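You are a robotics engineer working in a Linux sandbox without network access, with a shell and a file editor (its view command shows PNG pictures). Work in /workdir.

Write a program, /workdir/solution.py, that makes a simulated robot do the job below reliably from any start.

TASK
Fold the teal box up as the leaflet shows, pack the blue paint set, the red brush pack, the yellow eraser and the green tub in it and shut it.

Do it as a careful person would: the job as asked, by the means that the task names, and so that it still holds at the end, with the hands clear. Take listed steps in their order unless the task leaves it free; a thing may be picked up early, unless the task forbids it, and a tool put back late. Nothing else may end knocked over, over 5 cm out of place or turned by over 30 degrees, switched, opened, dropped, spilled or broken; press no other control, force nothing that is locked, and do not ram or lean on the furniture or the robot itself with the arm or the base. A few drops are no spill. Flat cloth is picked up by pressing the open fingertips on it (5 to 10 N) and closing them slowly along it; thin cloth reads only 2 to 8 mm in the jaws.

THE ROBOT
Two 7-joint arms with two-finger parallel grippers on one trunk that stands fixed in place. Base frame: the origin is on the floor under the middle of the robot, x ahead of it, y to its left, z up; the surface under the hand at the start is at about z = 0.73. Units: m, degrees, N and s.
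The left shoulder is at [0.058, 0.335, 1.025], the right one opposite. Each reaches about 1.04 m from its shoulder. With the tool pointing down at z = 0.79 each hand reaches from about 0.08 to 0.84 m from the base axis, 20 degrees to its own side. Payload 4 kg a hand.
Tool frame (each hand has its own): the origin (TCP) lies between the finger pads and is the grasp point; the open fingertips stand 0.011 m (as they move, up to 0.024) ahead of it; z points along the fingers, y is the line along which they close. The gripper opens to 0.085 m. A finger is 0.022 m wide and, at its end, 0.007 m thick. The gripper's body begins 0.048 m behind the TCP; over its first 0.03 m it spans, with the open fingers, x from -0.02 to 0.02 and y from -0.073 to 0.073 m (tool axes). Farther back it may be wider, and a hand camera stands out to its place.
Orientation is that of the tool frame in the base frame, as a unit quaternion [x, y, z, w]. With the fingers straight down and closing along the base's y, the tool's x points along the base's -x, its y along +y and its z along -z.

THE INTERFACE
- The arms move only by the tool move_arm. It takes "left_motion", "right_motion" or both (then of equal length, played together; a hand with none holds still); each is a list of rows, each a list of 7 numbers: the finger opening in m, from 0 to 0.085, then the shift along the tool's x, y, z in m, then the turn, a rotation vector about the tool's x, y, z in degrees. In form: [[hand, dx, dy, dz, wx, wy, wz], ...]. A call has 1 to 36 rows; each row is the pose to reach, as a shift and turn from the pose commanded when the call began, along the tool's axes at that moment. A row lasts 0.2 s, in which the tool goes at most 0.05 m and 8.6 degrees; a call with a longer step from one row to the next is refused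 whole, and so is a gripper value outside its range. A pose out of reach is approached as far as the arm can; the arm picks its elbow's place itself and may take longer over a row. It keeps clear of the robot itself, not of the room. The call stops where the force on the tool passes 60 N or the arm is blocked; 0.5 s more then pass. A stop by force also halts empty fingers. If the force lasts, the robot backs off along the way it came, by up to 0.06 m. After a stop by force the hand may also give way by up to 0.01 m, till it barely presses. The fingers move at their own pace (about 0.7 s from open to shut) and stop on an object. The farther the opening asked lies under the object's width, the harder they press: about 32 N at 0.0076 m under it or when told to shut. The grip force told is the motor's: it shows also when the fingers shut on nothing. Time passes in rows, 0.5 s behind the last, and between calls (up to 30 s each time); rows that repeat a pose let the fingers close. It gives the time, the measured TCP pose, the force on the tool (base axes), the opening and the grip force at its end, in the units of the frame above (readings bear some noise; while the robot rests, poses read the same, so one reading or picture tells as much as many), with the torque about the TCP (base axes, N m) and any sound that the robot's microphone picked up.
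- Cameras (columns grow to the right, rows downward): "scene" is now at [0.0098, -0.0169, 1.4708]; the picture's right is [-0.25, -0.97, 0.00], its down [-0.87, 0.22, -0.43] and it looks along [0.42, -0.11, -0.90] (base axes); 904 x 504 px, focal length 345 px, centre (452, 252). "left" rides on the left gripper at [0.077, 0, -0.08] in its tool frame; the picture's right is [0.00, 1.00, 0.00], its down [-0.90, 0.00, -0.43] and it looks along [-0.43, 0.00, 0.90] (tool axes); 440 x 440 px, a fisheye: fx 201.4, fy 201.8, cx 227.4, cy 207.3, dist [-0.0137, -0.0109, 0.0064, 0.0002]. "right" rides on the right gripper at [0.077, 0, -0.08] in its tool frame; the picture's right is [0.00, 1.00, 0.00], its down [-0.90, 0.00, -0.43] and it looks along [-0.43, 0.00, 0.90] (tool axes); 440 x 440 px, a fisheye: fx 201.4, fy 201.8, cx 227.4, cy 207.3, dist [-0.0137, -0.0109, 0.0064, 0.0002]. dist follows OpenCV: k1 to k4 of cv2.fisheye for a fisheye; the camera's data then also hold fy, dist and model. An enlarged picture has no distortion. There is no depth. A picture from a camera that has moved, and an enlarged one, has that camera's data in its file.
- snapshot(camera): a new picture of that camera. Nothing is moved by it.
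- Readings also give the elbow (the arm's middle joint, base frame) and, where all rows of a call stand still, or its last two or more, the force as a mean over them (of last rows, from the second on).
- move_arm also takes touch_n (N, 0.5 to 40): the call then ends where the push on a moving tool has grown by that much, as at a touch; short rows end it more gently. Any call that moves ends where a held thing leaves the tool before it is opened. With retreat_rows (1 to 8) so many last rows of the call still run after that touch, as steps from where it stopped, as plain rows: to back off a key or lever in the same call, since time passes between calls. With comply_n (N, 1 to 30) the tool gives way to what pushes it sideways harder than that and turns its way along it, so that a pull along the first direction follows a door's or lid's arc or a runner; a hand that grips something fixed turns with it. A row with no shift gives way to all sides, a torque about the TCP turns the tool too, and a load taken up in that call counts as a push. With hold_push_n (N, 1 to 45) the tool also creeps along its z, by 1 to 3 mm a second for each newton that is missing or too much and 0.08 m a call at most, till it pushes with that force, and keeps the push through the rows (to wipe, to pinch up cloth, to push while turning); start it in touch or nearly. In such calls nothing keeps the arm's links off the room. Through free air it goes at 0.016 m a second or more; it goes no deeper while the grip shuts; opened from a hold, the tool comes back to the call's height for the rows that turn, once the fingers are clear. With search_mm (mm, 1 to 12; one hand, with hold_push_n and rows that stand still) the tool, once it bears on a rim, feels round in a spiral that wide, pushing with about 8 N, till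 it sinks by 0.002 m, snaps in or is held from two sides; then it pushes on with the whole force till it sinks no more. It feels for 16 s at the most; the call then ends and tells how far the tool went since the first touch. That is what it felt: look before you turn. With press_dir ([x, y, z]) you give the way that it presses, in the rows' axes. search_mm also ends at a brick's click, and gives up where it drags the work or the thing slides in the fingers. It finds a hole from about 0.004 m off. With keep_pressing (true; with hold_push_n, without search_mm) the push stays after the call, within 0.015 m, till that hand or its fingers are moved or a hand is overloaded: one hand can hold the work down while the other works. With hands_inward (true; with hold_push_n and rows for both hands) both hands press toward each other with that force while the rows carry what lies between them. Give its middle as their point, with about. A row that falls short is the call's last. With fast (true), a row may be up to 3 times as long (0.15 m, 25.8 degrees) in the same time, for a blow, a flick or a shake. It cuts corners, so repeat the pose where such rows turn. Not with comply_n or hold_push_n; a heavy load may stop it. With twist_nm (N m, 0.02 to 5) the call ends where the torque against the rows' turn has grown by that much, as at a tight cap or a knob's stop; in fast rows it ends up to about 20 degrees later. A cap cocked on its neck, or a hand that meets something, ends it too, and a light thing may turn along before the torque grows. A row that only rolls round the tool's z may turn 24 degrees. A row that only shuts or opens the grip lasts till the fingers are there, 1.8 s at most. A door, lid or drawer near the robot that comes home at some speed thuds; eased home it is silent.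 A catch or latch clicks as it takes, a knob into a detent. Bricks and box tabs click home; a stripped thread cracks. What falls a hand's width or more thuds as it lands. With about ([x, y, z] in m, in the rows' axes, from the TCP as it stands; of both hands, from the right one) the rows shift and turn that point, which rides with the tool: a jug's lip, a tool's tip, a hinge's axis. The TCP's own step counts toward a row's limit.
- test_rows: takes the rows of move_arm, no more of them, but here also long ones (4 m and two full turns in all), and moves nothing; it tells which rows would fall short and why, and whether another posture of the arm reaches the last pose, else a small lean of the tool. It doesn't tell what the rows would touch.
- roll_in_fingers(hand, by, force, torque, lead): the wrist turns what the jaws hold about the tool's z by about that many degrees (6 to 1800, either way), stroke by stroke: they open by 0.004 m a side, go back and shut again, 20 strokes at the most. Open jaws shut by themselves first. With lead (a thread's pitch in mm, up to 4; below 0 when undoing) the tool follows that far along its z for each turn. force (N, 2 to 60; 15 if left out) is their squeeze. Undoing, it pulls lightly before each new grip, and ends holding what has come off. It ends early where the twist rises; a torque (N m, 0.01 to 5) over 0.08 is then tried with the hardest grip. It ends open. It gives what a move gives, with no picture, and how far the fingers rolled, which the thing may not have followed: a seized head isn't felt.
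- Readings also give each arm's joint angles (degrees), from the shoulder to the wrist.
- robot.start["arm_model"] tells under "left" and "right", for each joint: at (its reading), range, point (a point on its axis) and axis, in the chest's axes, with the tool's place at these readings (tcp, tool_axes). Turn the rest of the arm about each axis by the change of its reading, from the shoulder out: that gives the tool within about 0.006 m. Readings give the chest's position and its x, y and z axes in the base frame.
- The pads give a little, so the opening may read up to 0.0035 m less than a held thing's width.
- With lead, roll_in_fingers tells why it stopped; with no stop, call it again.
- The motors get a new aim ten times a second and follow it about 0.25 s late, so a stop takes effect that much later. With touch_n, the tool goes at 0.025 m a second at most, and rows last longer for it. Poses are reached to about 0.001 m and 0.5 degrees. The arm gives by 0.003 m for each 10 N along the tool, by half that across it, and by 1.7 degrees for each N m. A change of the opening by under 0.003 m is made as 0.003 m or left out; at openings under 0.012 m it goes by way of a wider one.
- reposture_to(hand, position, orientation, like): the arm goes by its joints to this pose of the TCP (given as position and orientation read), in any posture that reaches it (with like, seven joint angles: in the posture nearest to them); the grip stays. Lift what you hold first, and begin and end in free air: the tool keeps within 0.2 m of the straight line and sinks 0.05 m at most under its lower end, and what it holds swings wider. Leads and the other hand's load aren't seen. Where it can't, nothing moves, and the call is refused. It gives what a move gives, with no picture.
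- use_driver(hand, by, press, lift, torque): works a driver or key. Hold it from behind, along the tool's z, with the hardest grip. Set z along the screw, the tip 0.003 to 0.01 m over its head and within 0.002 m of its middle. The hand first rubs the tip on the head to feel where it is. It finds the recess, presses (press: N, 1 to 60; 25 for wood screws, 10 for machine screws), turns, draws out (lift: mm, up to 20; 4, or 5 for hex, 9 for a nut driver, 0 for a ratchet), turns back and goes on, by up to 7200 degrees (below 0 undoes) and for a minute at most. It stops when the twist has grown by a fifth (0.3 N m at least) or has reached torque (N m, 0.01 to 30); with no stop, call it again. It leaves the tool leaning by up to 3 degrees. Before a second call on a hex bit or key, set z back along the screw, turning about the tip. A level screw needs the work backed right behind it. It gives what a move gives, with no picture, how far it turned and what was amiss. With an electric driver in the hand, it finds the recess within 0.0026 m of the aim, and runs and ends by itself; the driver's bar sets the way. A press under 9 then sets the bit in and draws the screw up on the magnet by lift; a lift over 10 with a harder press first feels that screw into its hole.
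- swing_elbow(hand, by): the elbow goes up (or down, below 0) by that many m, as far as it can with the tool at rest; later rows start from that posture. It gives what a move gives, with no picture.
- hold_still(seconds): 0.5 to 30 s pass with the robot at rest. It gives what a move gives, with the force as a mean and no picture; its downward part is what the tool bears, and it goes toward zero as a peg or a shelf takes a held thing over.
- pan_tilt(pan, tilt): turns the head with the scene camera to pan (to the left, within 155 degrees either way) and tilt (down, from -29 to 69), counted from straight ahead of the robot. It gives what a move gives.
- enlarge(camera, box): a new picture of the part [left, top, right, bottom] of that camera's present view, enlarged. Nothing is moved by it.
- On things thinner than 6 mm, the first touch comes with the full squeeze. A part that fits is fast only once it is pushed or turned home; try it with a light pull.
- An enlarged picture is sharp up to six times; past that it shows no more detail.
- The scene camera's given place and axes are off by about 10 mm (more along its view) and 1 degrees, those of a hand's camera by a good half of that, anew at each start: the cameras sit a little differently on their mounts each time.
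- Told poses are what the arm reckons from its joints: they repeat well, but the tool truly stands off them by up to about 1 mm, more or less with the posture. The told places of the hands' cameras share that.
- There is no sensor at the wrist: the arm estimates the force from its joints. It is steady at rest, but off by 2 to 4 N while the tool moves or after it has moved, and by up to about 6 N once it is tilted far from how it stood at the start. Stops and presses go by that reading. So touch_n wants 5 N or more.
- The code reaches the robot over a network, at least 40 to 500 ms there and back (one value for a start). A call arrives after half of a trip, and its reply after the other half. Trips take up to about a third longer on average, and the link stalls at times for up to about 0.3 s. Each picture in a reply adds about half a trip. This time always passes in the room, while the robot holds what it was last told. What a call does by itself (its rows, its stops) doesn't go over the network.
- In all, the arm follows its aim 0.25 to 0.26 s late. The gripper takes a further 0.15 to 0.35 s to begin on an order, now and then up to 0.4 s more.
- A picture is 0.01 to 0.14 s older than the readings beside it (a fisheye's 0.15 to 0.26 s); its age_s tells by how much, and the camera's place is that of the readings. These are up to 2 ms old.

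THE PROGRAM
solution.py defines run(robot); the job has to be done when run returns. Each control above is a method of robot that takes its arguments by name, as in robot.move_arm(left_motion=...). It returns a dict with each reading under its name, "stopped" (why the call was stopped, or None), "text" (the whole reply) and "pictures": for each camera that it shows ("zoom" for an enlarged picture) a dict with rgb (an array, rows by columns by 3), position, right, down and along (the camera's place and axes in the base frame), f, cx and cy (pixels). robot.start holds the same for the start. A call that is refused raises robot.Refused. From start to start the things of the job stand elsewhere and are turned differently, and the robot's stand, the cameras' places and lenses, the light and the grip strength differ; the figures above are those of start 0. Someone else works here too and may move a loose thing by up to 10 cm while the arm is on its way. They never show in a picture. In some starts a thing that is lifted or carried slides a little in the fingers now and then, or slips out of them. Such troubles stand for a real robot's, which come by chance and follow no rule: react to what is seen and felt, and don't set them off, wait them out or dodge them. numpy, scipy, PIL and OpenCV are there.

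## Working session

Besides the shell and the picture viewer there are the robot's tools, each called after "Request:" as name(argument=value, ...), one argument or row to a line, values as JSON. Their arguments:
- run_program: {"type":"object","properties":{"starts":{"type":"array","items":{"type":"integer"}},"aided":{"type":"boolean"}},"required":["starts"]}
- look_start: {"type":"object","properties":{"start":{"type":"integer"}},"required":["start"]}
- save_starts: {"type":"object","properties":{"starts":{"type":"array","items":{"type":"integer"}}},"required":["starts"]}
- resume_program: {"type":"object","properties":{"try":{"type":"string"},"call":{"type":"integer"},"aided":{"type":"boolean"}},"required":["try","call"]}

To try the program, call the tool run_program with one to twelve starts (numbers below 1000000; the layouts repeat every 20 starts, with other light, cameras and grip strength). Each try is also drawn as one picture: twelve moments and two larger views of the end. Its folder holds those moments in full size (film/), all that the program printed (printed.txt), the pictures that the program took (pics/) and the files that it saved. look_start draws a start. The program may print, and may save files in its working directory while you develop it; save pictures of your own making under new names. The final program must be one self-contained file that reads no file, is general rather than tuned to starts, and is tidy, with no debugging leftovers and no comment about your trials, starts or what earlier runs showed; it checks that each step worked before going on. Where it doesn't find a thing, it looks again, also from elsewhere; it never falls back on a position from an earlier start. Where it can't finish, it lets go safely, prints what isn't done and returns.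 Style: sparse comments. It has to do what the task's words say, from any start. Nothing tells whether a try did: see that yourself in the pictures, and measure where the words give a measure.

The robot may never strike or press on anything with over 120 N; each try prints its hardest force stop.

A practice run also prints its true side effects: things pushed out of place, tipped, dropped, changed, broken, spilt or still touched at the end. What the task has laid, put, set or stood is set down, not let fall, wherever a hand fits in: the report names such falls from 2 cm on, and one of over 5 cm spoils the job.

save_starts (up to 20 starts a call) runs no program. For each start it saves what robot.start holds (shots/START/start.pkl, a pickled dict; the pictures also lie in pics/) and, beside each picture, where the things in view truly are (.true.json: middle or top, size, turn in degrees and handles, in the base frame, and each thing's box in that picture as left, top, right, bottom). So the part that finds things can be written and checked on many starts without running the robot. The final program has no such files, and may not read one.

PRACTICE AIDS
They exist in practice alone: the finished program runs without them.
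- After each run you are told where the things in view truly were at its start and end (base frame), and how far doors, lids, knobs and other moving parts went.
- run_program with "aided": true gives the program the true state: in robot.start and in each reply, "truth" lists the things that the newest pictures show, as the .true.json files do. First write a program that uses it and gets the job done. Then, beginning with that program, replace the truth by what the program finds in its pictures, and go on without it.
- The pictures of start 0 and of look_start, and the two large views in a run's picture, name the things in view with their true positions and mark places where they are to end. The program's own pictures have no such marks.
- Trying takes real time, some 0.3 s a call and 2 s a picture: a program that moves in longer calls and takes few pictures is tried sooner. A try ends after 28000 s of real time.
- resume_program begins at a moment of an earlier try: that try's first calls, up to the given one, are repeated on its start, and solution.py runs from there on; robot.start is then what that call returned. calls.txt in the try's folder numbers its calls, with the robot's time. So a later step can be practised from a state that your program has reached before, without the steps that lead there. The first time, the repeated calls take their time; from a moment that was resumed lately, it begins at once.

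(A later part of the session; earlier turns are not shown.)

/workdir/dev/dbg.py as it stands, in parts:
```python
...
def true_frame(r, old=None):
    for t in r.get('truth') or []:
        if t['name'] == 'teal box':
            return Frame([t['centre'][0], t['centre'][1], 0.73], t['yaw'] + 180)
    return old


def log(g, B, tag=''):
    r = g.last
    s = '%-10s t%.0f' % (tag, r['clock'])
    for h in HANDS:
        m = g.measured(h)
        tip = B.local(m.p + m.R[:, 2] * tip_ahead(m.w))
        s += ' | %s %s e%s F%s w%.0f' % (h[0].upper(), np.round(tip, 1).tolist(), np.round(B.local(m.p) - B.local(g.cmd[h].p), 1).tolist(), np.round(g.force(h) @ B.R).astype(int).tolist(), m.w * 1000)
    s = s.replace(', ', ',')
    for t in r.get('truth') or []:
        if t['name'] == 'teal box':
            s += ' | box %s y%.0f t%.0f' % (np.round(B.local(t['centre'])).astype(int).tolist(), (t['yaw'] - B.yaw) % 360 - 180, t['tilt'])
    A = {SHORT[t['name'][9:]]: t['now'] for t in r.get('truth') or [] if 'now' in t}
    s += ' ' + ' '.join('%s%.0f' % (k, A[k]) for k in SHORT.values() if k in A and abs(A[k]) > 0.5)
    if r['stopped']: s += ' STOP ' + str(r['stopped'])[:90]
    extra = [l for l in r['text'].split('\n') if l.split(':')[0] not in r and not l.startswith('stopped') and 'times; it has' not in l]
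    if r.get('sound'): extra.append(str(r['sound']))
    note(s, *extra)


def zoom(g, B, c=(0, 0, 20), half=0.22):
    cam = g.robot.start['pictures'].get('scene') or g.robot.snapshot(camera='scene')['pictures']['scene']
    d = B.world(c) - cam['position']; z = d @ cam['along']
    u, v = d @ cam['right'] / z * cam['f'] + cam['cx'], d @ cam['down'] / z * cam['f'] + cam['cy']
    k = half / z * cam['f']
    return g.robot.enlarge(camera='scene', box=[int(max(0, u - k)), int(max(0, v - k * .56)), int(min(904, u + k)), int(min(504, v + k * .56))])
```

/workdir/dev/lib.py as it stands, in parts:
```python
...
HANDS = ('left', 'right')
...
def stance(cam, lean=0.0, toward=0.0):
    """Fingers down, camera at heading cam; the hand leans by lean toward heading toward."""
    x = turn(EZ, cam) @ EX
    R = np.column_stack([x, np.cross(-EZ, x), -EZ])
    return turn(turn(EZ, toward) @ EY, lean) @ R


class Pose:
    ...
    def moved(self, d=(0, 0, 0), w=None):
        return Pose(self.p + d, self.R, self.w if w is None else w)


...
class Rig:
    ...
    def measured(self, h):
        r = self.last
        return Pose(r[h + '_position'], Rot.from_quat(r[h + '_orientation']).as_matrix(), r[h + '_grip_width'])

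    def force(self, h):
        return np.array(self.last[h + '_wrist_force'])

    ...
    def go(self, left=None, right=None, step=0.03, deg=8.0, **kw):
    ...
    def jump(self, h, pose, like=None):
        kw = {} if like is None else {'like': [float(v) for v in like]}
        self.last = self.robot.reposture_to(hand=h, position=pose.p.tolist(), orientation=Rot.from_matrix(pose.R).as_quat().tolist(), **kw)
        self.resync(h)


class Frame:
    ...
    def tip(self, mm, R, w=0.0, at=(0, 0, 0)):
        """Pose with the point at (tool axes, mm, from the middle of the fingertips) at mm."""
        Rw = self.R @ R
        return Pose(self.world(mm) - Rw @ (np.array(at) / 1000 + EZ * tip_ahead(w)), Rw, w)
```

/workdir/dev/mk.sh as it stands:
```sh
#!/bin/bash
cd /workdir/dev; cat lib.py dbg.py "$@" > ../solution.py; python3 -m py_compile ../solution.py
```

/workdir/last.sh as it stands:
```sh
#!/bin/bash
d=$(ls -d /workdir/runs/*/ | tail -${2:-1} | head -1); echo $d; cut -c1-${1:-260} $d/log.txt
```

```bash
cd /workdir; ./last.sh
```

```text
/workdir/runs/007_start19/
touchR     t24 | L [-31.3,50.0,15.0] e[-1.3,-0.0,-0.0] F[-1,0,0] w0 | R [-103.3,-29.6,3.0] e[0.0,0.0,0.0] F[0,0,1] w70 | box [0, 0, 1] y0 t0  STOP stopped in row 8 (right hand): the force on the tool changed by as much as was asked; the 
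pressL     t27 | L [-31.0,49.7,8.4] e[0.1,-0.1,4.7] F[-1,3,8] w0 | R [-103.2,-29.6,3.1] e[0.0,0.0,0.1] F[1,0,1] w70 | box [0, -1, 1] y0 t0 
x-134.0    t28 | L [-31.0,49.7,8.3] e[0.1,-0.1,4.6] F[-2,4,9] w0 | R [-98.8,-30.4,3.5] e[0.3,-0.4,0.0] F[-1,-1,-1] w70 | box [0, -1, 1] y0 t0 
x-132.0    t29 | L [-30.9,49.6,8.3] e[0.2,-0.2,4.6] F[-1,4,9] w0 | R [-97.7,-30.2,3.4] e[-0.5,-0.2,-0.2] F[-3,-1,-1] w71 | box [0, -1, 1] y0 t0 
x-131.0    t30 | L [-30.2,49.6,8.7] e[0.9,-0.2,5.0] F[0,3,9] w0 | R [-96.5,-30.6,3.3] e[-0.3,-0.6,-0.3] F[-3,-3,-1] w71 | box [1, -1, 1] y0 t0 
x-130.0    t30 | L [-29.7,49.6,8.7] e[1.3,-0.2,5.0] F[0,3,7] w0 | R [-95.6,-30.9,3.5] e[-0.4,-0.9,-0.1] F[-3,-2,-2] w71 | box [2, -1, 1] y0 t0 
x-129.0    t31 | L [-29.7,49.5,8.6] e[1.3,-0.3,4.9] F[0,3,8] w0 | R [-95.6,-30.9,3.5] e[-1.4,-0.9,-0.1] F[-3,-2,-2] w71 | box [2, -1, 1] y0 t0 
a3         t32 | L [-29.6,49.2,8.6] e[1.4,-0.6,4.9] F[0,3,8] w0 | R [-94.7,-30.9,5.7] e[-0.6,-0.9,-0.4] F[-3,-3,-4] w71 | box [2, -1, 1] y1 t0 Sn2
a6         t33 | L [-29.6,49.2,8.6] e[1.4,-0.6,4.9] F[0,3,7] w0 | R [-93.3,-29.6,9.1] e[0.6,0.3,0.6] F[0,0,-1] w70 | box [2, -1, 1] y1 t0 Sn1
a10        t34 | L [-29.6,49.2,8.6] e[1.4,-0.6,4.9] F[0,3,8] w0 | R [-93.1,-29.7,12.1] e[0.3,0.2,0.4] F[-1,0,-1] w70 | box [2, -1, 1] y1 t0 Sn1
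a20        t35 | L [-29.7,49.2,8.6] e[1.4,-0.6,4.9] F[0,3,8] w0 | R [-91.1,-29.7,19.9] e[0.2,0.3,0.2] F[-2,0,-2] w70 | box [2, -1, 1] y1 t0 Sn1
a30        t36 | L [-29.7,49.1,8.6] e[1.4,-0.7,4.9] F[0,3,8] w0 | R [-87.6,-30.2,27.4] e[0.1,-0.3,0.2] F[-1,-1,-4] w70 | box [2, -1, 1] y1 t0 Sn1
a45        t38 | L [-29.7,49.1,8.6] e[1.4,-0.7,4.9] F[0,3,8] w0 | R [-77.7,-30.0,34.9] e[-0.1,-0.0,0.5] F[-1,-1,-2] w70 | box [2, -1, 1] y1 t0 Sn1
a60        t39 | L [-29.7,49.1,8.6] e[1.4,-0.7,4.9] F[0,3,7] w0 | R [-66.6,-30.3,38.0] e[0.1,-0.3,-0.1] F[-2,0,-2] w70 | box [2, -1, 1] y1 t0 Sn1
a75        t40 | L [-29.7,49.1,8.6] e[1.4,-0.7,4.9] F[0,3,8] w0 | R [-55.7,-29.9,38.6] e[0.3,0.1,0.1] F[-1,0,-2] w70 | box [2, -1, 1] y1 t0 Sn1
a90        t42 | L [-29.7,49.1,8.6] e[1.4,-0.7,4.9] F[0,3,8] w0 | R [-47.2,-30.2,35.5] e[-0.5,-0.2,-0.5] F[-2,0,-1] w70 | box [2, -1, 1] y1 t0 Sn1
back       t45 | L [-29.7,49.1,8.6] e[1.4,-0.7,4.9] F[0,3,7] w0 | R [-105.0,-30.0,38.5] e[0.1,0.1,0.3] F[0,0,-2] w70 | box [2, -1, 1] y1 t0 Sn1
wait       t50 | L [-29.7,49.1,8.6] e[1.4,-0.7,4.9] F[0,3,8] w0 | R [-104.8,-29.9,38.4] e[0.3,0.1,0.2] F[0,0,-2] w70 | box [2, -1, 1] y1 t0 Sn1
```

```bash
cd /workdir/dev; cat > e1.py <<'EOF'


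def run(robot):
    g = Rig(robot); B = true_frame(robot.start)
    RL = stance(90, 35, 90); RR = stance(-90, 5, 180); w = 0.07
    at = [0, 35 * np.sign(-RR[0, 1]), 0]
    P = lambda x, z: B.tip([x, -25, z], RR, w, at)
    H = lambda y, z: B.tip([20, y, z], RL, 0.08)
    g.go(left=g.cmd['left'].moved(w=0.08), right=g.cmd['right'].moved((0, -0.1, 0), w=w))
    g.jump('left', H(150, 200), [0, 40, 0, 90, 0, 60, -100])
    g.jump('right', P(-138, 200), [0, 40, 0, 90, 0, 60, -100])
    g.go(left=[H(50, 60), H(50, 15)], right=[P(-138, 60), P(-138, 10)])
    g.go(right=P(-138, -5), step=0.002, touch_n=6); log(g, B, 'touchR')
    g.go(left=H(50, -5), step=0.002, touch_n=10)
    g.go(left=g.cmd['left'].moved((0, 0, -.009))); log(g, B, 'pressL')
    zoom(g, B)
    z0 = 0.3
    for x in (-134, -131, -129, -127):
        g.go(right=P(x, z0)); log(g, B, 'x%.1f' % x)
    L = 45.5
    for a in (3, 6, 10, 20, 30, 45, 60, 75, 90):
        r = L if a <= 30 else L - (a - 30) / 6
        g.go(right=P(-81.5 - r * np.cos(np.radians(a)), z0 + r * np.sin(np.radians(a))), step=0.003); log(g, B, 'a%d' % a)
        if a in (30, 90): zoom(g, B)
    g.go(right=P(-130, 35), step=0.005); log(g, B, 'back')
    g.last = robot.hold_still(seconds=5); log(g, B, 'wait')
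    for x in (-70, -60, -50, -42):
        g.go(right=P(x, 25), step=0.005); log(g, B, 'x%d' % x)
        g.go(right=P(-115, 25), step=0.01); log(g, B, 'back')
        g.last = robot.hold_still(seconds=5); log(g, B, 'wait')
    g.last = robot.hold_still(seconds=30); log(g, B, 'wait')
    zoom(g, B)
EOF
./mk.sh e1.py
```

```text
(no output)
```

Request:
run_program(
  starts=[19],
  aided=true,
)

```text
start 19: the program ran to its end; ended at 122 s after 39 calls; force stops 0; side effects: starter box is still touched; picture: runs/008_start19/film.png
truly, at the start (base frame, m): teal box middle [0.52, -0.163, 0.731], turned -179.0 degrees; blue paint set middle [0.593, 0.257, 0.752], turned -56.0 degrees; teal box inside top [0.52, -0.165, 0.733], turned -179.0 degrees; red brush pack middle [0.665, 0.307, 0.751], turned -56.0 degrees; yellow eraser middle [0.489, 0.236, 0.751], turned -56.0 degrees; green tub middle [0.537, 0.167, 0.76], turned -56.0 degrees; teal box right side middle [0.412, -0.165, 0.731], turned to -0.0 degrees (shut 90.0, open 0.0); teal box right front ear middle [0.411, -0.053, 0.731], turned to -0.0 degrees (shut 90.0, open 0.0); starter goods board middle [0.583, 0.25, 0.736], turned -56.0 degrees; teal box front wall middle [0.518, -0.051, 0.731], turned to -0.0 degrees (shut 90.0, open 0.0); teal box wall top middle [0.517, -0.022, 0.731], turned to -0.0 degrees (shut 90.0, open 0.0); teal box inner wall middle [0.516, 0.006, 0.731], turned to -0.0 degrees (shut 90.0, open 0.0); teal box right back ear middle [0.415, -0.277, 0.731], turned to 0.0 degrees (shut 90.0, open 0.0); teal box back wall middle [0.522, -0.276, 0.731], turned to -0.0 degrees (shut 90.0, open 0.0); teal box left side middle [0.627, -0.161, 0.731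], turned to -0.0 degrees (shut 90.0, open 0.0); teal box left front ear middle [0.625, -0.049, 0.731], turned to -0.0 degrees (shut 90.0, open 0.0)
truly, at the end (base frame, m): teal box middle [0.52, -0.164, 0.731], turned -179.0 degrees; blue paint set middle [0.593, 0.257, 0.752], turned -56.0 degrees; teal box inside top [0.52, -0.166, 0.733], turned -179.0 degrees; red brush pack middle [0.665, 0.307, 0.751], turned -56.0 degrees; yellow eraser middle [0.489, 0.236, 0.751], turned -56.0 degrees; green tub middle [0.537, 0.167, 0.76], turned -56.0 degrees; teal box right side middle [0.413, -0.166, 0.731], turned to 0.0 degrees (shut 90.0, open 0.0); teal box front wall middle [0.518, -0.052, 0.731], turned to 0.0 degrees (shut 90.0, open 0.0); teal box wall top middle [0.518, -0.023, 0.731], turned to -0.0 degrees (shut 90.0, open 0.0); teal box right back ear middle [0.415, -0.278, 0.732], turned to 0.0 degrees (shut 90.0, open 0.0); teal box left front ear middle [0.625, -0.05, 0.731], turned to 0.0 degrees (shut 90.0, open 0.0); teal box left side middle [0.627, -0.162, 0.731], turned to 0.0 degrees (shut 90.0, open 0.0); teal box inner wall middle [0.517, 0.006, 0.731], turned to -0.0 degrees (shut 90.0, open 0.0); teal box back wall middle [0.522, -0.276, 0.731], turned to 0.0 degrees (shut 90.0, open 0.0); teal box right front ear middle [0.411, -0.053, 0.732], turned to 0.0 degrees (shut 90.0, open 0.0); teal box left back ear middle [0.629, -0.274, 0.731], turned to 0.0 degrees (shut 90.0, open 0.0)
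truly, parts that move: teal box right side turns from 90 (shut) to 0 (open) degrees: -0 at the start, -0 to -0 on the way, 0 at the end; teal box right front ear turns from 90 (shut) to 0 (open) degrees: -0 at the start, -0 to -0 on the way, 0 at the end; teal box front wall turns from 90 (shut) to 0 (open) degrees: -0 at the start, -0 to -0 on the way, 0 at the end; teal box wall top turns from 90 (shut) to 0 (open) degrees: -0 at the start, -0 to -0 on the way, -0 at the end; teal box inner wall turns from 90 (shut) to 0 (open) degrees: -0 at the start, -0 to -0 on the way, -0 at the end; teal box right back ear turns from 90 (shut) to 0 (open) degrees: 0 at the start, 0 to 0 on the way, 0 at the end; teal box back wall turns from 90 (shut) to 0 (open) degrees: -0 at the start, -0 to -0 on the way, 0 at the end; teal box left side turns from 90 (shut) to 0 (open) degrees: -0 at the start, -0 to -0 on the way, 0 at the end
```

```bash
cd /workdir; ./last.sh | sed 's/| L [^|]*F\(\[[^]]*\]\)[^|]*/L\1 /'
```

```text
/workdir/runs/008_start19/
touchR     t24 L[0,1,1] | R [-102.6,-23.4,2.9] e[0.0,0.0,0.0] F[0,0,1] w70 | box [0, 0, 1] y0 t0  STOP stopped in row 8 (right hand): the force on the tool changed by as much as was asked; the 
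pressL     t28 L[0,1,14] | R [-102.8,-23.3,2.9] e[-0.2,0.1,0.0] F[0,-1,1] w70 | box [0, 0, 1] y0 t0 
x-134.0    t28 L[-1,1,14] | R [-99.3,-24.9,3.5] e[-0.2,0.1,0.0] F[0,0,-2] w70 | box [0, 0, 1] y0 t0 
x-131.0    t29 L[-1,1,14] | R [-97.5,-24.7,4.0] e[-1.3,0.2,0.4] F[-3,-1,-2] w71 | box [0, -1, 1] y0 t0 
x-129.0    t30 L[0,1,14] | R [-94.9,-25.0,5.8] e[-0.7,-0.1,2.1] F[-4,0,1] w71 | box [0, -1, 1] y0 t0 
x-127.0    t31 L[0,1,14] | R [-94.2,-24.9,5.2] e[-2.0,0.1,1.4] F[-4,-1,2] w72 | box [0, -1, 1] y0 t0 
a3         t32 L[0,1,14] | R [-91.8,-24.5,6.2] e[0.2,0.4,0.3] F[-1,0,-2] w70 | box [0, -1, 1] y0 t0 
a6         t32 L[0,1,14] | R [-92.4,-25.5,8.6] e[-0.6,-0.6,0.3] F[0,1,-2] w70 | box [0, -1, 1] y0 t0 
a10        t33 L[0,1,14] | R [-91.3,-25.1,12.0] e[0.1,-0.2,0.6] F[-2,-1,0] w70 | box [0, -1, 1] y0 t0 
a20        t34 L[0,1,14] | R [-89.5,-24.7,19.1] e[-0.1,0.2,0.0] F[0,1,-2] w70 | box [0, -1, 1] y0 t0 
a30        t36 L[0,1,14] | R [-86.5,-25.4,26.6] e[-0.5,-0.5,0.4] F[0,-1,-4] w70 | box [0, -1, 1] y0 t0 
a45        t37 L[0,1,14] | R [-77.6,-24.8,34.3] e[-0.6,0.1,0.4] F[-1,0,-3] w70 | box [0, -1, 1] y0 t0 
a60        t38 L[0,1,14] | R [-66.6,-25.0,38.7] e[0.3,-0.1,0.1] F[-3,0,-1] w70 | box [0, -1, 1] y0 t0 
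a75        t40 L[0,1,14] | R [-57.0,-24.8,40.4] e[-0.6,0.1,0.2] F[-2,2,-1] w70 | box [0, -1, 1] y0 t0 
a90        t41 L[0,1,14] | R [-47.3,-25.5,39.0] e[-0.7,-0.6,0.0] F[-2,-1,-1] w70 | box [0, -1, 1] y0 t0 
back       t44 L[0,1,14] | R [-95.4,-24.9,38.3] e[-0.3,-0.0,0.1] F[0,-1,-1] w70 | box [0, -1, 1] y0 t0 
wait       t49 L[0,1,14] | R [-95.5,-24.6,38.4] e[-0.4,0.3,0.2] F[0,-1,-1] w70 | box [0, -1, 1] y0 t0 
x-70       t52 L[0,1,14] | R [-35.5,-24.8,28.5] e[-0.4,0.1,0.3] F[-2,1,-1] w70 | box [0, -1, 1] y0 t0 
back       t54 L[0,1,14] | R [-80.4,-25.4,28.3] e[-0.3,-0.5,0.1] F[-1,0,-2] w70 | box [0, -1, 1] y0 t0 
wait       t60 L[0,1,14] | R [-80.3,-25.2,28.3] e[-0.2,-0.3,0.1] F[-1,0,-2] w70 | box [0, -1, 1] y0 t0 
x-60       t62 L[-1,1,14] | R [-25.0,-25.3,28.2] e[0.1,-0.3,0.0] F[-2,0,-2] w70 | box [0, -1, 1] y0 t0 
back       t64 L[0,1,14] | R [-80.4,-24.9,28.9] e[-0.3,0.0,0.7] F[0,-1,-3] w70 | box [0, -1, 1] y0 t0 
wait       t70 L[0,1,14] | R [-80.2,-25.2,28.7] e[-0.1,-0.3,0.5] F[1,-1,-3] w70 | box [0, -1, 1] y0 t0 
x-50       t73 L[0,1,14] | R [-14.9,-24.9,28.7] e[0.2,-0.0,0.5] F[-3,-1,0] w70 | box [0, -1, 1] y0 t0 
back       t75 L[0,1,15] | R [-80.4,-24.9,28.4] e[-0.3,0.0,0.2] F[-1,0,-1] w70 | box [0, -1, 1] y0 t0 
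wait       t80 L[0,1,14] | R [-80.4,-24.7,28.2] e[-0.3,0.2,0.0] F[0,0,-1] w70 | box [0, -1, 1] y0 t0 
x-42       t84 L[0,1,14] | R [-7.5,-25.1,28.4] e[-0.4,-0.1,0.2] F[-2,2,-2] w70 | box [0, -1, 1] y0 t0 
back       t86 L[0,1,14] | R [-80.3,-24.6,28.6] e[-0.2,0.3,0.4] F[1,0,-1] w70 | box [0, -1, 1] y0 t0 
wait       t92 L[0,1,14] | R [-80.2,-24.5,28.5] e[-0.1,0.4,0.3] F[1,0,-1] w70 | box [0, -1, 1] y0 t0 
wait       t122 L[0,0,14] | R [-80.1,-24.5,28.5] e[0.0,0.4,0.3] F[1,0,-1] w70 | box [0, -1, 1] y0 t0 
```

```bash
cd /workdir/dev; python3 - <<'EOF'
s=open('dbg.py').read()
s=s.replace("def log(g, B, tag=''):","def log(g, B, tag='', hands=HANDS):").replace("    for h in HANDS:\n        m = g.measured(h)\n        tip","    for h in hands:\n        m = g.measured(h)\n        tip")
s=s.replace("np.round(g.force(h) @ B.R).astype(int).tolist(), m.w * 1000)","np.round(g.force(h) @ B.R, 1).tolist(), m.w * 1000)").replace("w%.0f","w%.1f").replace("'%s%.0f' % (k, A[k])","('%s%.1f' if abs(A[k]) < 10 else '%s%.0f') % (k, A[k])").replace("abs(A[k]) > 0.5","abs(A[k]) > 0.25").replace("[:90]","[8:60]")
open('dbg.py','w').write(s)
EOF
cat > e1.py <<'EOF'


def run(robot):
    g = Rig(robot); B = true_frame(robot.start); R_ = ('right',)
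    RL = stance(90, 35, 90); RR = stance(-90, 2.3, 180); w = 0.083
    at = [0, 41.5 * np.sign(-RR[0, 1]), 0]
    P = lambda x, z: B.tip([x, -25, z], RR, w, at)
    H = lambda y, z: B.tip([20, y, z], RL, 0.08)
    g.go(left=g.cmd['left'].moved(w=0.08), right=g.cmd['right'].moved((0, -0.1, 0), w=w))
    g.jump('left', H(150, 200), [0, 40, 0, 90, 0, 60, -100])
    g.jump('right', P(-138, 200), [0, 40, 0, 90, 0, 60, -100])
    g.go(left=[H(50, 60), H(50, 15)], right=[P(-138, 60), P(-138, 10)])
    g.go(left=H(50, -5), step=0.002, touch_n=10)
    g.go(left=g.cmd['left'].moved((0, 0, -.009))); log(g, B, 'pressL')
    zoom(g, B)
    for stroke in range(3):
        g.go(right=[P(-136, 10), P(-136, -1)], step=0.004); log(g, B, 'down', R_)
        for x in (-133, -131.5, -130.5):
            g.go(right=[P(x, -1)] * 3); log(g, B, 'x%.1f' % x, R_)
        for z in (0.5, 2, 3.5, 5, 7, 10, 14):
            g.go(right=[P(-81.5 - np.sqrt(49 ** 2 - z * z) + z / 8, z)] * 3); log(g, B, 'z%.1f' % z, R_)
        g.go(right=P(-136, 14)); log(g, B, 'off', R_)
    zoom(g, B)
    g.go(right=P(-136, 70))
    g.go(right=B.tip([-150, -25, 70], stance(0), 0))
    RR = stance(0)
    P = lambda x, z: B.tip([x, -40, z], RR, 0, [11, 0, 0])
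    for stroke in range(2):
        g.go(right=[P(-136, 10), P(-136, -1)], step=0.004); log(g, B, 'down', R_)
        for x in (-133, -131.5, -130.5):
            g.go(right=[P(x, -1)] * 3); log(g, B, 'x%.1f' % x, R_)
        for z in (0.5, 2, 3.5, 5, 7, 10, 14):
            g.go(right=[P(-81.5 - np.sqrt(49 ** 2 - z * z) + z / 8, z)] * 3); log(g, B, 'z%.1f' % z, R_)
        g.go(right=P(-136, 14)); log(g, B, 'off', R_)
    zoom(g, B)
EOF
./mk.sh e1.py
```

```text
(no output)
```

Request:
run_program(
  starts=[19],
  aided=true,
)

```text
start 19: the program ran to its end; ended at 102 s after 71 calls; force stops 0; side effects: starter box is still touched; picture: runs/009_start19/film.png
truly, at the start (base frame, m): teal box middle [0.52, -0.163, 0.731], turned -179.0 degrees; blue paint set middle [0.593, 0.257, 0.752], turned -56.0 degrees; teal box inside top [0.52, -0.165, 0.733], turned -179.0 degrees; red brush pack middle [0.665, 0.307, 0.751], turned -56.0 degrees; yellow eraser middle [0.489, 0.236, 0.751], turned -56.0 degrees; green tub middle [0.537, 0.167, 0.76], turned -56.0 degrees; teal box right side middle [0.412, -0.165, 0.731], turned to -0.0 degrees (shut 90.0, open 0.0); teal box right front ear middle [0.411, -0.053, 0.731], turned to -0.0 degrees (shut 90.0, open 0.0); starter goods board middle [0.583, 0.25, 0.736], turned -56.0 degrees; teal box front wall middle [0.518, -0.051, 0.731], turned to -0.0 degrees (shut 90.0, open 0.0); teal box wall top middle [0.517, -0.022, 0.731], turned to -0.0 degrees (shut 90.0, open 0.0); teal box inner wall middle [0.516, 0.006, 0.731], turned to -0.0 degrees (shut 90.0, open 0.0); teal box right back ear middle [0.415, -0.277, 0.731], turned to 0.0 degrees (shut 90.0, open 0.0); teal box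 back wall middle [0.522, -0.276, 0.731], turned to -0.0 degrees (shut 90.0, open 0.0); teal box left side middle [0.627, -0.161, 0.731], turned to -0.0 degrees (shut 90.0, open 0.0); teal box left front ear middle [0.625, -0.049, 0.731], turned to -0.0 degrees (shut 90.0, open 0.0)
truly, at the end (base frame, m): teal box middle [0.522, -0.164, 0.731], turned -178.0 degrees; blue paint set middle [0.593, 0.257, 0.752], turned -56.0 degrees; teal box inside top [0.522, -0.166, 0.733], turned -178.0 degrees; red brush pack middle [0.665, 0.307, 0.751], turned -56.0 degrees; yellow eraser middle [0.489, 0.236, 0.751], turned -56.0 degrees; green tub middle [0.537, 0.167, 0.76], turned -56.0 degrees; teal box front wall middle [0.519, -0.052, 0.732], turned to 0.0 degrees (shut 90.0, open 0.0); teal box right side middle [0.414, -0.167, 0.732], turned to 1.0 degrees (shut 90.0, open 0.0); teal box wall top middle [0.518, -0.023, 0.732], turned to -0.0 degrees (shut 90.0, open 0.0); teal box right back ear middle [0.418, -0.279, 0.732], turned to 0.0 degrees (shut 90.0, open 0.0); teal box left front ear middle [0.626, -0.049, 0.732], turned to 0.0 degrees (shut 90.0, open 0.0); teal box left side middle [0.629, -0.162, 0.732], turned to 0.0 degrees (shut 90.0, open 0.0); teal box inner wall middle [0.517, 0.005, 0.732], turned to -0.0 degrees (shut 90.0, open 0.0); teal box right front ear middle [0.412, -0.055, 0.732], turned to 0.0 degrees (shut 90.0, open 0.0); teal box back wall middle [0.525, -0.277, 0.731], turned to 0.0 degrees (shut 90.0, open 0.0); teal box left back ear middle [0.632, -0.273, 0.732], turned to 0.0 degrees (shut 90.0, open 0.0)
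truly, parts that move: teal box right side turns from 90 (shut) to 0 (open) degrees: -0 at the start, -0 to 4.9 on the way, 1 at the end; teal box right front ear turns from 90 (shut) to 0 (open) degrees: -0 at the start, -0 to -0 on the way, 0 at the end; teal box front wall turns from 90 (shut) to 0 (open) degrees: -0 at the start, -0 to -0 on the way, 0 at the end; teal box wall top turns from 90 (shut) to 0 (open) degrees: -0 at the start, -0 to -0 on the way, -0 at the end; teal box inner wall turns from 90 (shut) to 0 (open) degrees: -0 at the start, -0 to -0 on the way, -0 at the end; teal box right back ear turns from 90 (shut) to 0 (open) degrees: 0 at the start, 0 to 0 on the way, 0 at the end; teal box back wall turns from 90 (shut) to 0 (open) degrees: -0 at the start, -0 to -0 on the way, 0 at the end; teal box left side turns from 90 (shut) to 0 (open) degrees: -0 at the start, -0 to -0 on the way, 0 at the end
```

```bash
cd /workdir; ./last.sh | sed 's/| box \[0, -\?[01], 1\] y0 t0//'
```

```text
/workdir/runs/009_start19/
pressL     t25 | L [20.6,49.3,8.5] e[0.2,-0.7,8.0] F[-1.1,1.8,14.4] w82.5 | R [-96.7,-24.7,12.9] e[-0.1,0.3,0.4] F[-0.3,-0.1,-0.9] w85.1  
down       t27 | R [-94.6,-24.9,1.8] e[-0.0,0.1,0.3] F[0.9,0.3,-0.2] w85.1  
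x-133.0    t28 | R [-91.6,-24.7,1.8] e[-0.0,0.3,0.3] F[-0.6,0.5,-1.6] w85.1  
x-131.5    t29 | R [-90.6,-24.5,2.3] e[-0.5,0.5,0.8] F[-0.2,0.5,-1.1] w85.1  
x-130.5    t30 | R [-89.8,-24.6,2.8] e[-0.7,0.4,1.3] F[-0.8,0.1,-0.4] w85.1  
z0.5       t31 | R [-89.3,-24.5,3.4] e[-0.2,0.5,0.4] F[-1.5,-0.5,0.1] w85.1  
z2.0       t32 | R [-88.5,-24.6,4.8] e[0.3,0.4,0.3] F[-0.4,-0.1,-1.8] w85.1  
z3.5       t34 | R [-88.7,-24.5,6.0] e[-0.2,0.6,-0.0] F[-0.5,-0.3,-0.8] w85.1  
z5.0       t35 | R [-87.7,-25.3,8.1] e[0.5,-0.3,0.6] F[-1.3,-0.7,-1.2] w85.1  
z7.0       t36 | R [-87.3,-24.9,9.8] e[0.4,0.1,0.3] F[-1.6,-1.2,-2.4] w85.1  
z10.0      t37 | R [-86.9,-24.8,12.8] e[-0.1,0.2,0.3] F[-1.5,-0.5,-3.0] w85.1  
z14.0      t38 | R [-85.1,-24.4,17.0] e[0.2,0.6,0.5] F[-3.2,-0.3,-3.0] w85.1  
off        t39 | R [-94.9,-24.9,17.0] e[-0.3,0.1,0.5] F[-0.9,0.1,-0.8] w85.1  
down       t40 | R [-94.7,-24.7,2.1] e[-0.1,0.3,0.6] F[-0.6,0.3,0.7] w85.1  
x-133.0    t42 | R [-91.7,-24.1,1.7] e[-0.1,0.9,0.2] F[-1.0,0.1,-0.7] w85.1  
x-131.5    t43 | R [-90.4,-24.7,2.1] e[-0.3,0.3,0.6] F[-0.6,0.7,0.4] w85.1  
x-130.5    t44 | R [-90.1,-25.2,2.2] e[-0.9,-0.2,0.7] F[-2.5,0.6,0.3] w85.1  
z0.5       t45 | R [-89.8,-24.9,2.9] e[-0.8,0.1,-0.1] F[-2.9,0.8,-1.1] w85.1  Sn0.9
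z2.0       t46 | R [-89.0,-24.9,5.5] e[-0.2,0.1,1.0] F[-0.4,0.8,-0.4] w85.1  Sn1.0
z3.5       t48 | R [-88.4,-24.7,6.4] e[0.1,0.2,0.4] F[-0.9,0.1,-0.6] w85.1  Sn1.0
z5.0       t49 | R [-88.4,-24.5,7.6] e[-0.2,0.4,0.1] F[-0.4,-0.2,-1.8] w85.1  Sn1.0
z7.0       t50 | R [-87.6,-24.4,9.7] e[0.1,0.6,0.2] F[0.2,-0.0,-2.7] w85.1  Sn1.0
z10.0      t51 | R [-86.9,-24.4,13.3] e[-0.1,0.6,0.8] F[-2.0,-0.4,-2.4] w85.1  Sn1.0
z14.0      t52 | R [-85.1,-25.2,16.9] e[0.2,-0.2,0.4] F[-1.1,0.2,-1.2] w85.1  Sn1.0
off        t53 | R [-94.5,-24.9,17.0] e[0.1,0.2,0.5] F[0.9,1.3,-1.5] w85.1  Sn1.0
down       t54 | R [-95.1,-24.7,2.6] e[-0.5,0.3,1.1] F[-1.9,0.3,0.0] w85.1  Sn1.0
x-133.0    t55 | R [-91.6,-25.2,2.6] e[-0.0,-0.2,1.1] F[-0.8,0.7,0.1] w85.1  Sn1.0
x-131.5    t57 | R [-90.1,-24.7,2.6] e[-0.0,0.3,1.1] F[-1.9,0.5,-0.1] w85.1  Sn0.9
x-130.5    t58 | R [-89.9,-24.6,1.7] e[-0.8,0.4,0.2] F[-3.1,-0.2,-0.2] w85.1  
z0.5       t59 | R [-90.1,-24.8,3.0] e[-1.1,0.2,-0.0] F[-3.6,0.1,-2.2] w85.1  Sn1.7
z2.0       t60 | R [-89.8,-24.8,4.6] e[-1.0,0.2,0.1] F[-4.5,-0.1,-2.7] w85.1  Sn3.3
z3.5       t61 | R [-89.6,-24.7,6.3] e[-1.1,0.3,0.3] F[-4.9,-1.1,-2.6] w85.1  Sn4.9
z5.0       t62 | R [-87.8,-25.0,8.2] e[0.4,0.0,0.7] F[-1.0,-0.4,-1.2] w85.1 | box [1, -1, 1] y0 t0 Sn0.6
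z7.0       t64 | R [-87.4,-24.8,10.3] e[0.3,0.2,0.8] F[-1.3,-0.3,-1.8] w85.1 | box [1, -1, 1] y0 t0 Sn0.6
z10.0      t65 | R [-86.6,-24.6,13.2] e[0.2,0.4,0.7] F[-0.3,-1.0,-3.0] w85.1 | box [1, -1, 1] y0 t0 Sn0.6
z14.0      t66 | R [-84.7,-24.4,17.3] e[0.6,0.6,0.8] F[-1.3,-1.0,-2.0] w85.1 | box [1, -1, 1] y0 t0 Sn0.6
off        t67 | R [-94.5,-24.5,17.1] e[0.1,0.6,0.6] F[0.9,0.2,-0.8] w85.1 | box [1, -1, 1] y0 t0 Sn0.6
down       t75 | R [-147.2,-39.6,-0.6] e[-0.1,0.4,0.4] F[-1.6,-0.8,0.6] w0.0 | box [1, -1, 1] y0 t0 Sn0.6
x-133.0    t76 | R [-144.3,-39.6,-0.2] e[-0.3,0.4,0.8] F[-1.7,0.2,-0.9] w0.0 | box [1, -1, 1] y0 t0 Sn0.6
x-131.5    t78 | R [-143.2,-39.6,-0.2] e[-0.6,0.4,0.8] F[-3.9,-0.6,-1.1] w0.0 | box [1, -1, 1] y0 t0 Sn0.4
x-130.5    t79 | R [-142.7,-40.1,-0.2] e[-1.1,-0.1,0.8] F[-4.5,0.5,-1.2] w0.0 | box [1, -1, 1] y0 t0 
z0.5       t80 | R [-142.8,-39.8,0.5] e[-1.3,0.2,0.0] F[-4.6,-0.5,-2.2] w0.0 | box [1, -1, 1] y0 t0 Sn1.1
z2.0       t81 | R [-142.8,-40.1,2.2] e[-1.4,-0.0,0.2] F[-5.4,-1.6,-1.6] w0.0 | box [1, -1, 1] y0 t0 Sn2.8
z3.5       t82 | R [-142.5,-40.0,3.4] e[-1.4,0.1,-0.1] F[-4.8,-0.3,-2.4] w0.0 | box [1, -1, 1] y0 t0 Sn4.3
z5.0       t84 | R [-142.3,-40.0,4.9] e[-1.5,0.1,-0.1] F[-4.6,0.6,-2.8] w0.0 | box [1, -1, 1] y0 t0 Sn4.9
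z7.0       t85 | R [-140.0,-39.7,7.8] e[0.1,0.3,0.8] F[-1.9,1.2,-1.8] w0.0 | box [1, -1, 1] y0 t0 Sn0.6
z10.0      t86 | R [-139.3,-39.9,10.4] e[-0.1,0.1,0.4] F[-2.1,-0.3,-1.4] w0.0 | box [1, -1, 1] y0 t0 Sn0.6
z14.0      t87 | R [-137.5,-39.6,14.5] e[0.2,0.4,0.5] F[-1.4,-1.1,-1.7] w0.0 | box [1, -1, 1] y0 t0 Sn0.6
off        t88 | R [-147.2,-39.7,14.7] e[-0.2,0.3,0.7] F[-1.1,0.7,-1.9] w0.0 | box [1, -1, 1] y0 t0 Sn0.6
down       t89 | R [-147.5,-40.4,-0.5] e[-0.4,-0.4,0.5] F[-0.1,0.3,0.6] w0.0 | box [1, -1, 1] y0 t0 Sn0.6
x-133.0    t90 | R [-144.3,-40.0,-0.3] e[-0.3,0.0,0.7] F[-1.0,-0.8,0.1] w0.0 | box [1, -1, 1] y0 t0 Sn0.6
x-131.5    t91 | R [-143.0,-39.8,-0.3] e[-0.5,0.2,0.7] F[-1.5,-1.0,-0.6] w0.0 | box [1, -1, 1] y0 t0 Sn0.6
x-130.5    t93 | R [-142.6,-39.8,0.1] e[-1.0,0.2,1.1] F[-3.2,-0.9,-0.4] w0.0 | box [1, -1, 1] y0 t0 Sn0.6
z0.5       t94 | R [-142.5,-39.6,0.8] e[-1.0,0.4,0.3] F[-3.6,-0.8,-2.6] w0.0 | box [1, -1, 1] y0 t0 Sn1.4
z2.0       t95 | R [-142.4,-39.7,1.9] e[-1.1,0.3,-0.1] F[-3.9,-0.2,-3.2] w0.0 | box [1, -1, 1] y0 t0 Sn2.6
z3.5       t96 | R [-142.1,-39.9,3.5] e[-1.0,0.2,0.0] F[-5.0,-0.6,-2.5] w0.0 | box [2, -1, 1] y1 t0 Sn4.3
z5.0       t97 | R [-140.8,-39.6,5.9] e[-0.2,0.4,0.9] F[-2.1,0.0,-0.7] w0.0 | box [2, -1, 1] y1 t0 Sn1.0
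z7.0       t98 | R [-140.0,-39.5,7.3] e[0.1,0.5,0.3] F[-2.5,-0.6,-1.7] w0.0 | box [2, -1, 1] y1 t0 Sn1.0
z10.0      t100 | R [-138.8,-40.2,10.2] e[0.4,-0.2,0.2] F[-1.6,0.3,-1.4] w0.0 | box [2, -1, 1] y1 t0 Sn1.0
z14.0      t101 | R [-138.0,-39.9,14.4] e[-0.3,0.1,0.4] F[-2.0,0.1,-1.2] w0.0 | box [2, -1, 1] y1 t0 Sn1.0
off        t102 | R [-146.6,-40.2,14.5] e[0.4,-0.2,0.5] F[-0.2,0.7,0.2] w0.0 | box [2, -1, 1] y1 t0 Sn1.0
```

```bash
cd /workdir/dev; cat > e1.py <<'EOF'


def run(robot):
    g = Rig(robot); B = true_frame(robot.start); R_ = ('right',)
    RL = stance(90, 35, 90)
    H = lambda y, z: B.tip([20, y, z], RL, 0.08)
    def P(a, r, dz=0, lean=None):
        lean = a if lean is None else lean
        c, s = np.cos(np.radians(a)), np.sin(np.radians(a))
        return B.tip([-81.5 - r * c, -30, r * s + dz], stance(0, lean, 0), 0, [11, 0, 0])
    g.go(left=g.cmd['left'].moved(w=0.08), right=g.cmd['right'].moved((0, -0.1, 0), w=0))
    g.jump('left', H(150, 200), [0, 40, 0, 90, 0, 60, -100])
    g.jump('right', P(0, 56, 200), [0, 40, 0, 90, 0, 60, 0])
    g.go(left=[H(60, 60), H(60, 15)], right=[P(0, 56, 60), P(0, 56, 10)])
    g.go(left=H(60, -5), step=0.002, touch_n=10)
    g.go(left=g.cmd['left'].moved((0, 0, -.016))); log(g, B, 'pressL')
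    zoom(g, B)
    for r, roll in ((47, 1), (45.5, 1)):
        g.go(right=[P(0, 56, 10), P(0, 56, -1.5)], step=0.004); log(g, B, 'down', R_)
        g.go(right=[P(0, r, -1.5)] * 2, step=0.003); log(g, B, 'in', R_)
        for a in (4, 8, 12, 16, 22, 30):
            g.go(right=[P(a, r, -1.0, a * roll)] * 2, step=0.002); log(g, B, 'a%.1f' % a, R_)
        g.go(right=P(30, 62)); log(g, B, 'off', R_)
        g.go(right=[P(15, 62), P(5, 62, 0, 0)]); log(g, B, 'off', R_)
        if any(t['name'] == 'teal box right side' and t['now'] > 4 for t in g.last['truth']): break
    zoom(g, B)
    g.last = robot.hold_still(seconds=5); log(g, B, 'wait')
EOF
./mk.sh e1.py
```

```text
(no output)
```

Request:
run_program(
  starts=[19],
  aided=true,
)

```text
start 19: the program ran to its end; ended at 54 s after 29 calls; force stops 0; side effects: starter box is still touched; picture: runs/010_start19/film.png
truly, at the start (base frame, m): teal box middle [0.52, -0.163, 0.731], turned -179.0 degrees; blue paint set middle [0.593, 0.257, 0.752], turned -56.0 degrees; teal box inside top [0.52, -0.165, 0.733], turned -179.0 degrees; red brush pack middle [0.665, 0.307, 0.751], turned -56.0 degrees; yellow eraser middle [0.489, 0.236, 0.751], turned -56.0 degrees; green tub middle [0.537, 0.167, 0.76], turned -56.0 degrees; teal box right side middle [0.412, -0.165, 0.731], turned to -0.0 degrees (shut 90.0, open 0.0); teal box right front ear middle [0.411, -0.053, 0.731], turned to -0.0 degrees (shut 90.0, open 0.0); starter goods board middle [0.583, 0.25, 0.736], turned -56.0 degrees; teal box front wall middle [0.518, -0.051, 0.731], turned to -0.0 degrees (shut 90.0, open 0.0); teal box wall top middle [0.517, -0.022, 0.731], turned to -0.0 degrees (shut 90.0, open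 0.0); teal box inner wall middle [0.516, 0.006, 0.731], turned to -0.0 degrees (shut 90.0, open 0.0); teal box right back ear middle [0.415, -0.277, 0.731], turned to 0.0 degrees (shut 90.0, open 0.0); teal box back wall middle [0.522, -0.276, 0.731], turned to -0.0 degrees (shut 90.0, open 0.0); teal box left side middle [0.627, -0.161, 0.731], turned to -0.0 degrees (shut 90.0, open 0.0); teal box left front ear middle [0.625, -0.049, 0.731], turned to -0.0 degrees (shut 90.0, open 0.0)
truly, at the end (base frame, m): teal box middle [0.522, -0.165, 0.731], turned -178.0 degrees; blue paint set middle [0.593, 0.257, 0.752], turned -56.0 degrees; teal box inside top [0.522, -0.166, 0.733], turned -178.0 degrees; red brush pack middle [0.665, 0.307, 0.751], turned -56.0 degrees; yellow eraser middle [0.489, 0.236, 0.751], turned -56.0 degrees; green tub middle [0.537, 0.167, 0.76], turned -56.0 degrees; teal box front wall middle [0.518, -0.052, 0.732], turned to 0.0 degrees (shut 90.0, open 0.0); teal box right side middle [0.415, -0.168, 0.732], turned to 0.8 degrees (shut 90.0, open 0.0); teal box wall top middle [0.517, -0.024, 0.732], turned to -0.0 degrees (shut 90.0, open 0.0); teal box left front ear middle [0.625, -0.049, 0.732], turned to 0.0 degrees (shut 90.0, open 0.0); teal box right back ear middle [0.419, -0.28, 0.732], turned to 0.0 degrees (shut 90.0, open 0.0); teal box inner wall middle [0.516, 0.005, 0.732], turned to -0.0 degrees (shut 90.0, open 0.0); teal box left side middle [0.629, -0.161, 0.732], turned to 0.0 degrees (shut 90.0, open 0.0); teal box right front ear middle [0.411, -0.056, 0.732], turned to 0.0 degrees (shut 90.0, open 0.0); teal box back wall middle [0.526, -0.277, 0.731], turned to -0.0 degrees (shut 90.0, open 0.0); teal box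 left back ear middle [0.633, -0.273, 0.732], turned to 0.0 degrees (shut 90.0, open 0.0)
truly, parts that move: teal box right side turns from 90 (shut) to 0 (open) degrees: -0 at the start, -0 to 5.4 on the way, 0.8 at the end; teal box right front ear turns from 90 (shut) to 0 (open) degrees: -0 at the start, -0 to -0 on the way, 0 at the end; teal box front wall turns from 90 (shut) to 0 (open) degrees: -0 at the start, -0 to -0 on the way, 0 at the end; teal box wall top turns from 90 (shut) to 0 (open) degrees: -0 at the start, -0 to -0 on the way, -0 at the end; teal box inner wall turns from 90 (shut) to 0 (open) degrees: -0 at the start, -0 to -0 on the way, -0 at the end; teal box right back ear turns from 90 (shut) to 0 (open) degrees: 0 at the start, 0 to 0 on the way, 0 at the end; teal box back wall turns from 90 (shut) to 0 (open) degrees: -0 at the start, -0 to -0 on the way, -0 at the end; teal box left side turns from 90 (shut) to 0 (open) degrees: -0 at the start, -0 to -0 on the way, 0 at the end
```

```bash
cd /workdir; ./last.sh | sed 's/| box \[0, -\?[01], 1\] y0 t0//'
```

```text
/workdir/runs/010_start19/
pressL     t21 | L [20.0,60.0,8.1] e[0.5,-1.4,13.6] F[-3.4,2.9,21.4] w85.6 | R [-149.2,-28.9,10.3] e[-0.6,1.0,0.3] F[-0.2,0.3,-0.7] w0.0  
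down       t22 | R [-148.3,-28.5,-0.6] e[0.3,1.4,0.9] F[0.2,0.4,1.1] w0.0  
in         t24 | R [-144.1,-29.6,-0.4] e[-4.4,0.3,1.1] F[-6.5,1.1,3.3] w0.0  
a4.0       t25 | R [-143.1,-30.1,2.6] e[-3.6,-0.1,-0.5] F[-2.2,-0.7,-0.9] w0.0 | box [1, -1, 1] y0 t0 Sn2.2
a8.0       t26 | R [-139.9,-29.0,8.1] e[-0.9,0.9,1.0] F[-0.6,0.0,0.0] w0.0 | box [1, -1, 1] y1 t0 Sn0.9
a12.0      t28 | R [-139.2,-28.7,11.4] e[-1.0,1.2,0.4] F[-0.9,0.6,-1.0] w0.0 | box [1, -1, 1] y1 t0 Sn0.9
a16.0      t29 | R [-138.1,-28.8,15.1] e[-0.7,1.2,0.1] F[0.6,0.2,-1.6] w0.0 | box [1, -1, 1] y1 t0 Sn0.9
a22.0      t31 | R [-136.1,-29.1,21.0] e[-0.8,0.8,0.2] F[0.2,1.0,0.0] w0.0 | box [1, -1, 1] y1 t0 Sn0.9
a30.0      t32 | R [-133.0,-29.3,28.9] e[-1.2,0.6,0.8] F[1.4,-0.1,-1.0] w0.0 | box [1, -1, 1] y1 t0 Sn0.9
off        t33 | R [-145.3,-28.8,36.8] e[-0.6,1.0,0.2] F[0.2,-0.6,1.0] w0.0 | box [1, -1, 1] y1 t0 Sn0.9
off        t35 | R [-155.0,-29.2,5.5] e[-0.8,0.6,0.1] F[-0.3,-0.1,-1.0] w0.0 | box [1, -1, 1] y1 t0 Sn0.9
down       t36 | R [-148.9,-28.2,-0.5] e[-0.3,1.6,1.0] F[1.1,0.1,2.5] w0.0 | box [1, -1, 1] y1 t0 Sn0.9
in         t38 | R [-142.7,-28.8,-0.4] e[-4.5,1.1,1.1] F[-9.1,0.8,3.7] w0.0 | box [1, -1, 1] y1 t0 Sn0.9
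a4.0       t39 | R [-142.2,-29.7,2.8] e[-4.2,0.1,-0.2] F[-5.6,-0.7,-2.5] w0.0 | box [2, -2, 1] y1 t0 Sn3.5
a8.0       t40 | R [-141.5,-29.7,6.2] e[-3.9,0.3,-0.7] F[-3.8,-1.7,-1.5] w0.0 | box [2, -2, 1] y1 t0 Sn5.4
a12.0      t42 | R [-137.6,-28.4,11.2] e[-0.8,1.4,0.5] F[-0.5,-0.4,0.0] w0.0 | box [2, -2, 1] y1 t0 Sn0.8
a16.0      t43 | R [-136.8,-29.0,14.9] e[-1.1,0.9,0.4] F[0.5,0.3,-0.8] w0.0 | box [2, -2, 1] y1 t0 Sn0.8
a22.0      t45 | R [-135.2,-28.6,20.2] e[-1.2,1.2,0.0] F[0.6,1.1,-0.4] w0.0 | box [2, -2, 1] y1 t0 Sn0.8
a30.0      t46 | R [-131.2,-28.9,28.1] e[-0.8,0.9,0.8] F[0.8,0.9,-0.3] w0.0 | box [2, -2, 1] y1 t0 Sn0.8
off        t47 | R [-146.1,-28.5,37.2] e[-1.4,1.2,0.6] F[0.9,-1.0,-1.1] w0.0 | box [2, -2, 1] y1 t0 Sn0.8
off        t49 | R [-155.0,-29.3,6.4] e[-0.8,0.5,1.0] F[-0.8,0.3,-1.8] w0.0 | box [2, -2, 1] y1 t0 Sn0.8
wait       t54 | L [21.5,59.1,8.2] e[1.9,-1.6,14.4] F[-1.2,3.5,21.0] w83.2 | R [-154.8,-29.4,6.2] e[-0.5,0.4,0.8] F[-0.7,0.4,-1.8] w0.0 | box [2, -2, 1] y1 t0 Sn0.8
```

```bash
cd /workdir/dev; cat > e1.py <<'EOF'


def run(robot):
    g = Rig(robot); B = true_frame(robot.start); R_ = ('right',)
    R0 = stance(-90); sg = np.sign(R0[0, 1])
    def P(x, z, lean, w, y=0):
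        return B.tip([x, y, z], stance(-90, lean, 0), w, [0, sg * w * 500, 0])
    g.go(left=g.cmd['left'].moved(w=0.08), right=g.cmd['right'].moved((0, -0.1, 0), w=0.085))
    g.jump('right', P(-52, 200, -2, .085), [0, 40, 0, 90, 0, 60, -100])
    g.go(right=[P(-52, 60, -2, .085), P(-52, 12, -2, .085)])
    zoom(g, B)
    for press, w in ((8, 0.074), (14, 0.070)):
        B = true_frame(g.last)
        g.go(right=P(-52, 12, -2, .085))
        g.go(right=P(-52, -5, -2, .085), step=0.002, touch_n=8); log(g, B, 'touch', R_)
        z = 2.6 - press
        g.go(right=P(-52, z, -2, .085), step=0.004); log(g, B, 'press', R_)
        x = -52 - (85 - w * 1000) / 2
        g.go(right=[P(x, z, -2, w)] * 4); log(g, B, 'close', R_)
        for lean in (1, 4, 7, 10, 14, 18, 22):
            g.go(right=P(x, z, lean, w if lean < 10 else w - 0.004), deg=2); log(g, B, 'l%d' % lean, R_)
        zoom(g, B)
        g.go(right=[P(x, 6, 22, 0.085)] * 3); log(g, B, 'off', R_)
        g.last = robot.hold_still(seconds=3); log(g, B, 'wait', R_)
        if any(t['name'] == 'teal box right side' and t['now'] > 4 for t in g.last['truth']): break
    zoom(g, B)
EOF
./mk.sh e1.py
```

```text
(no output)
```

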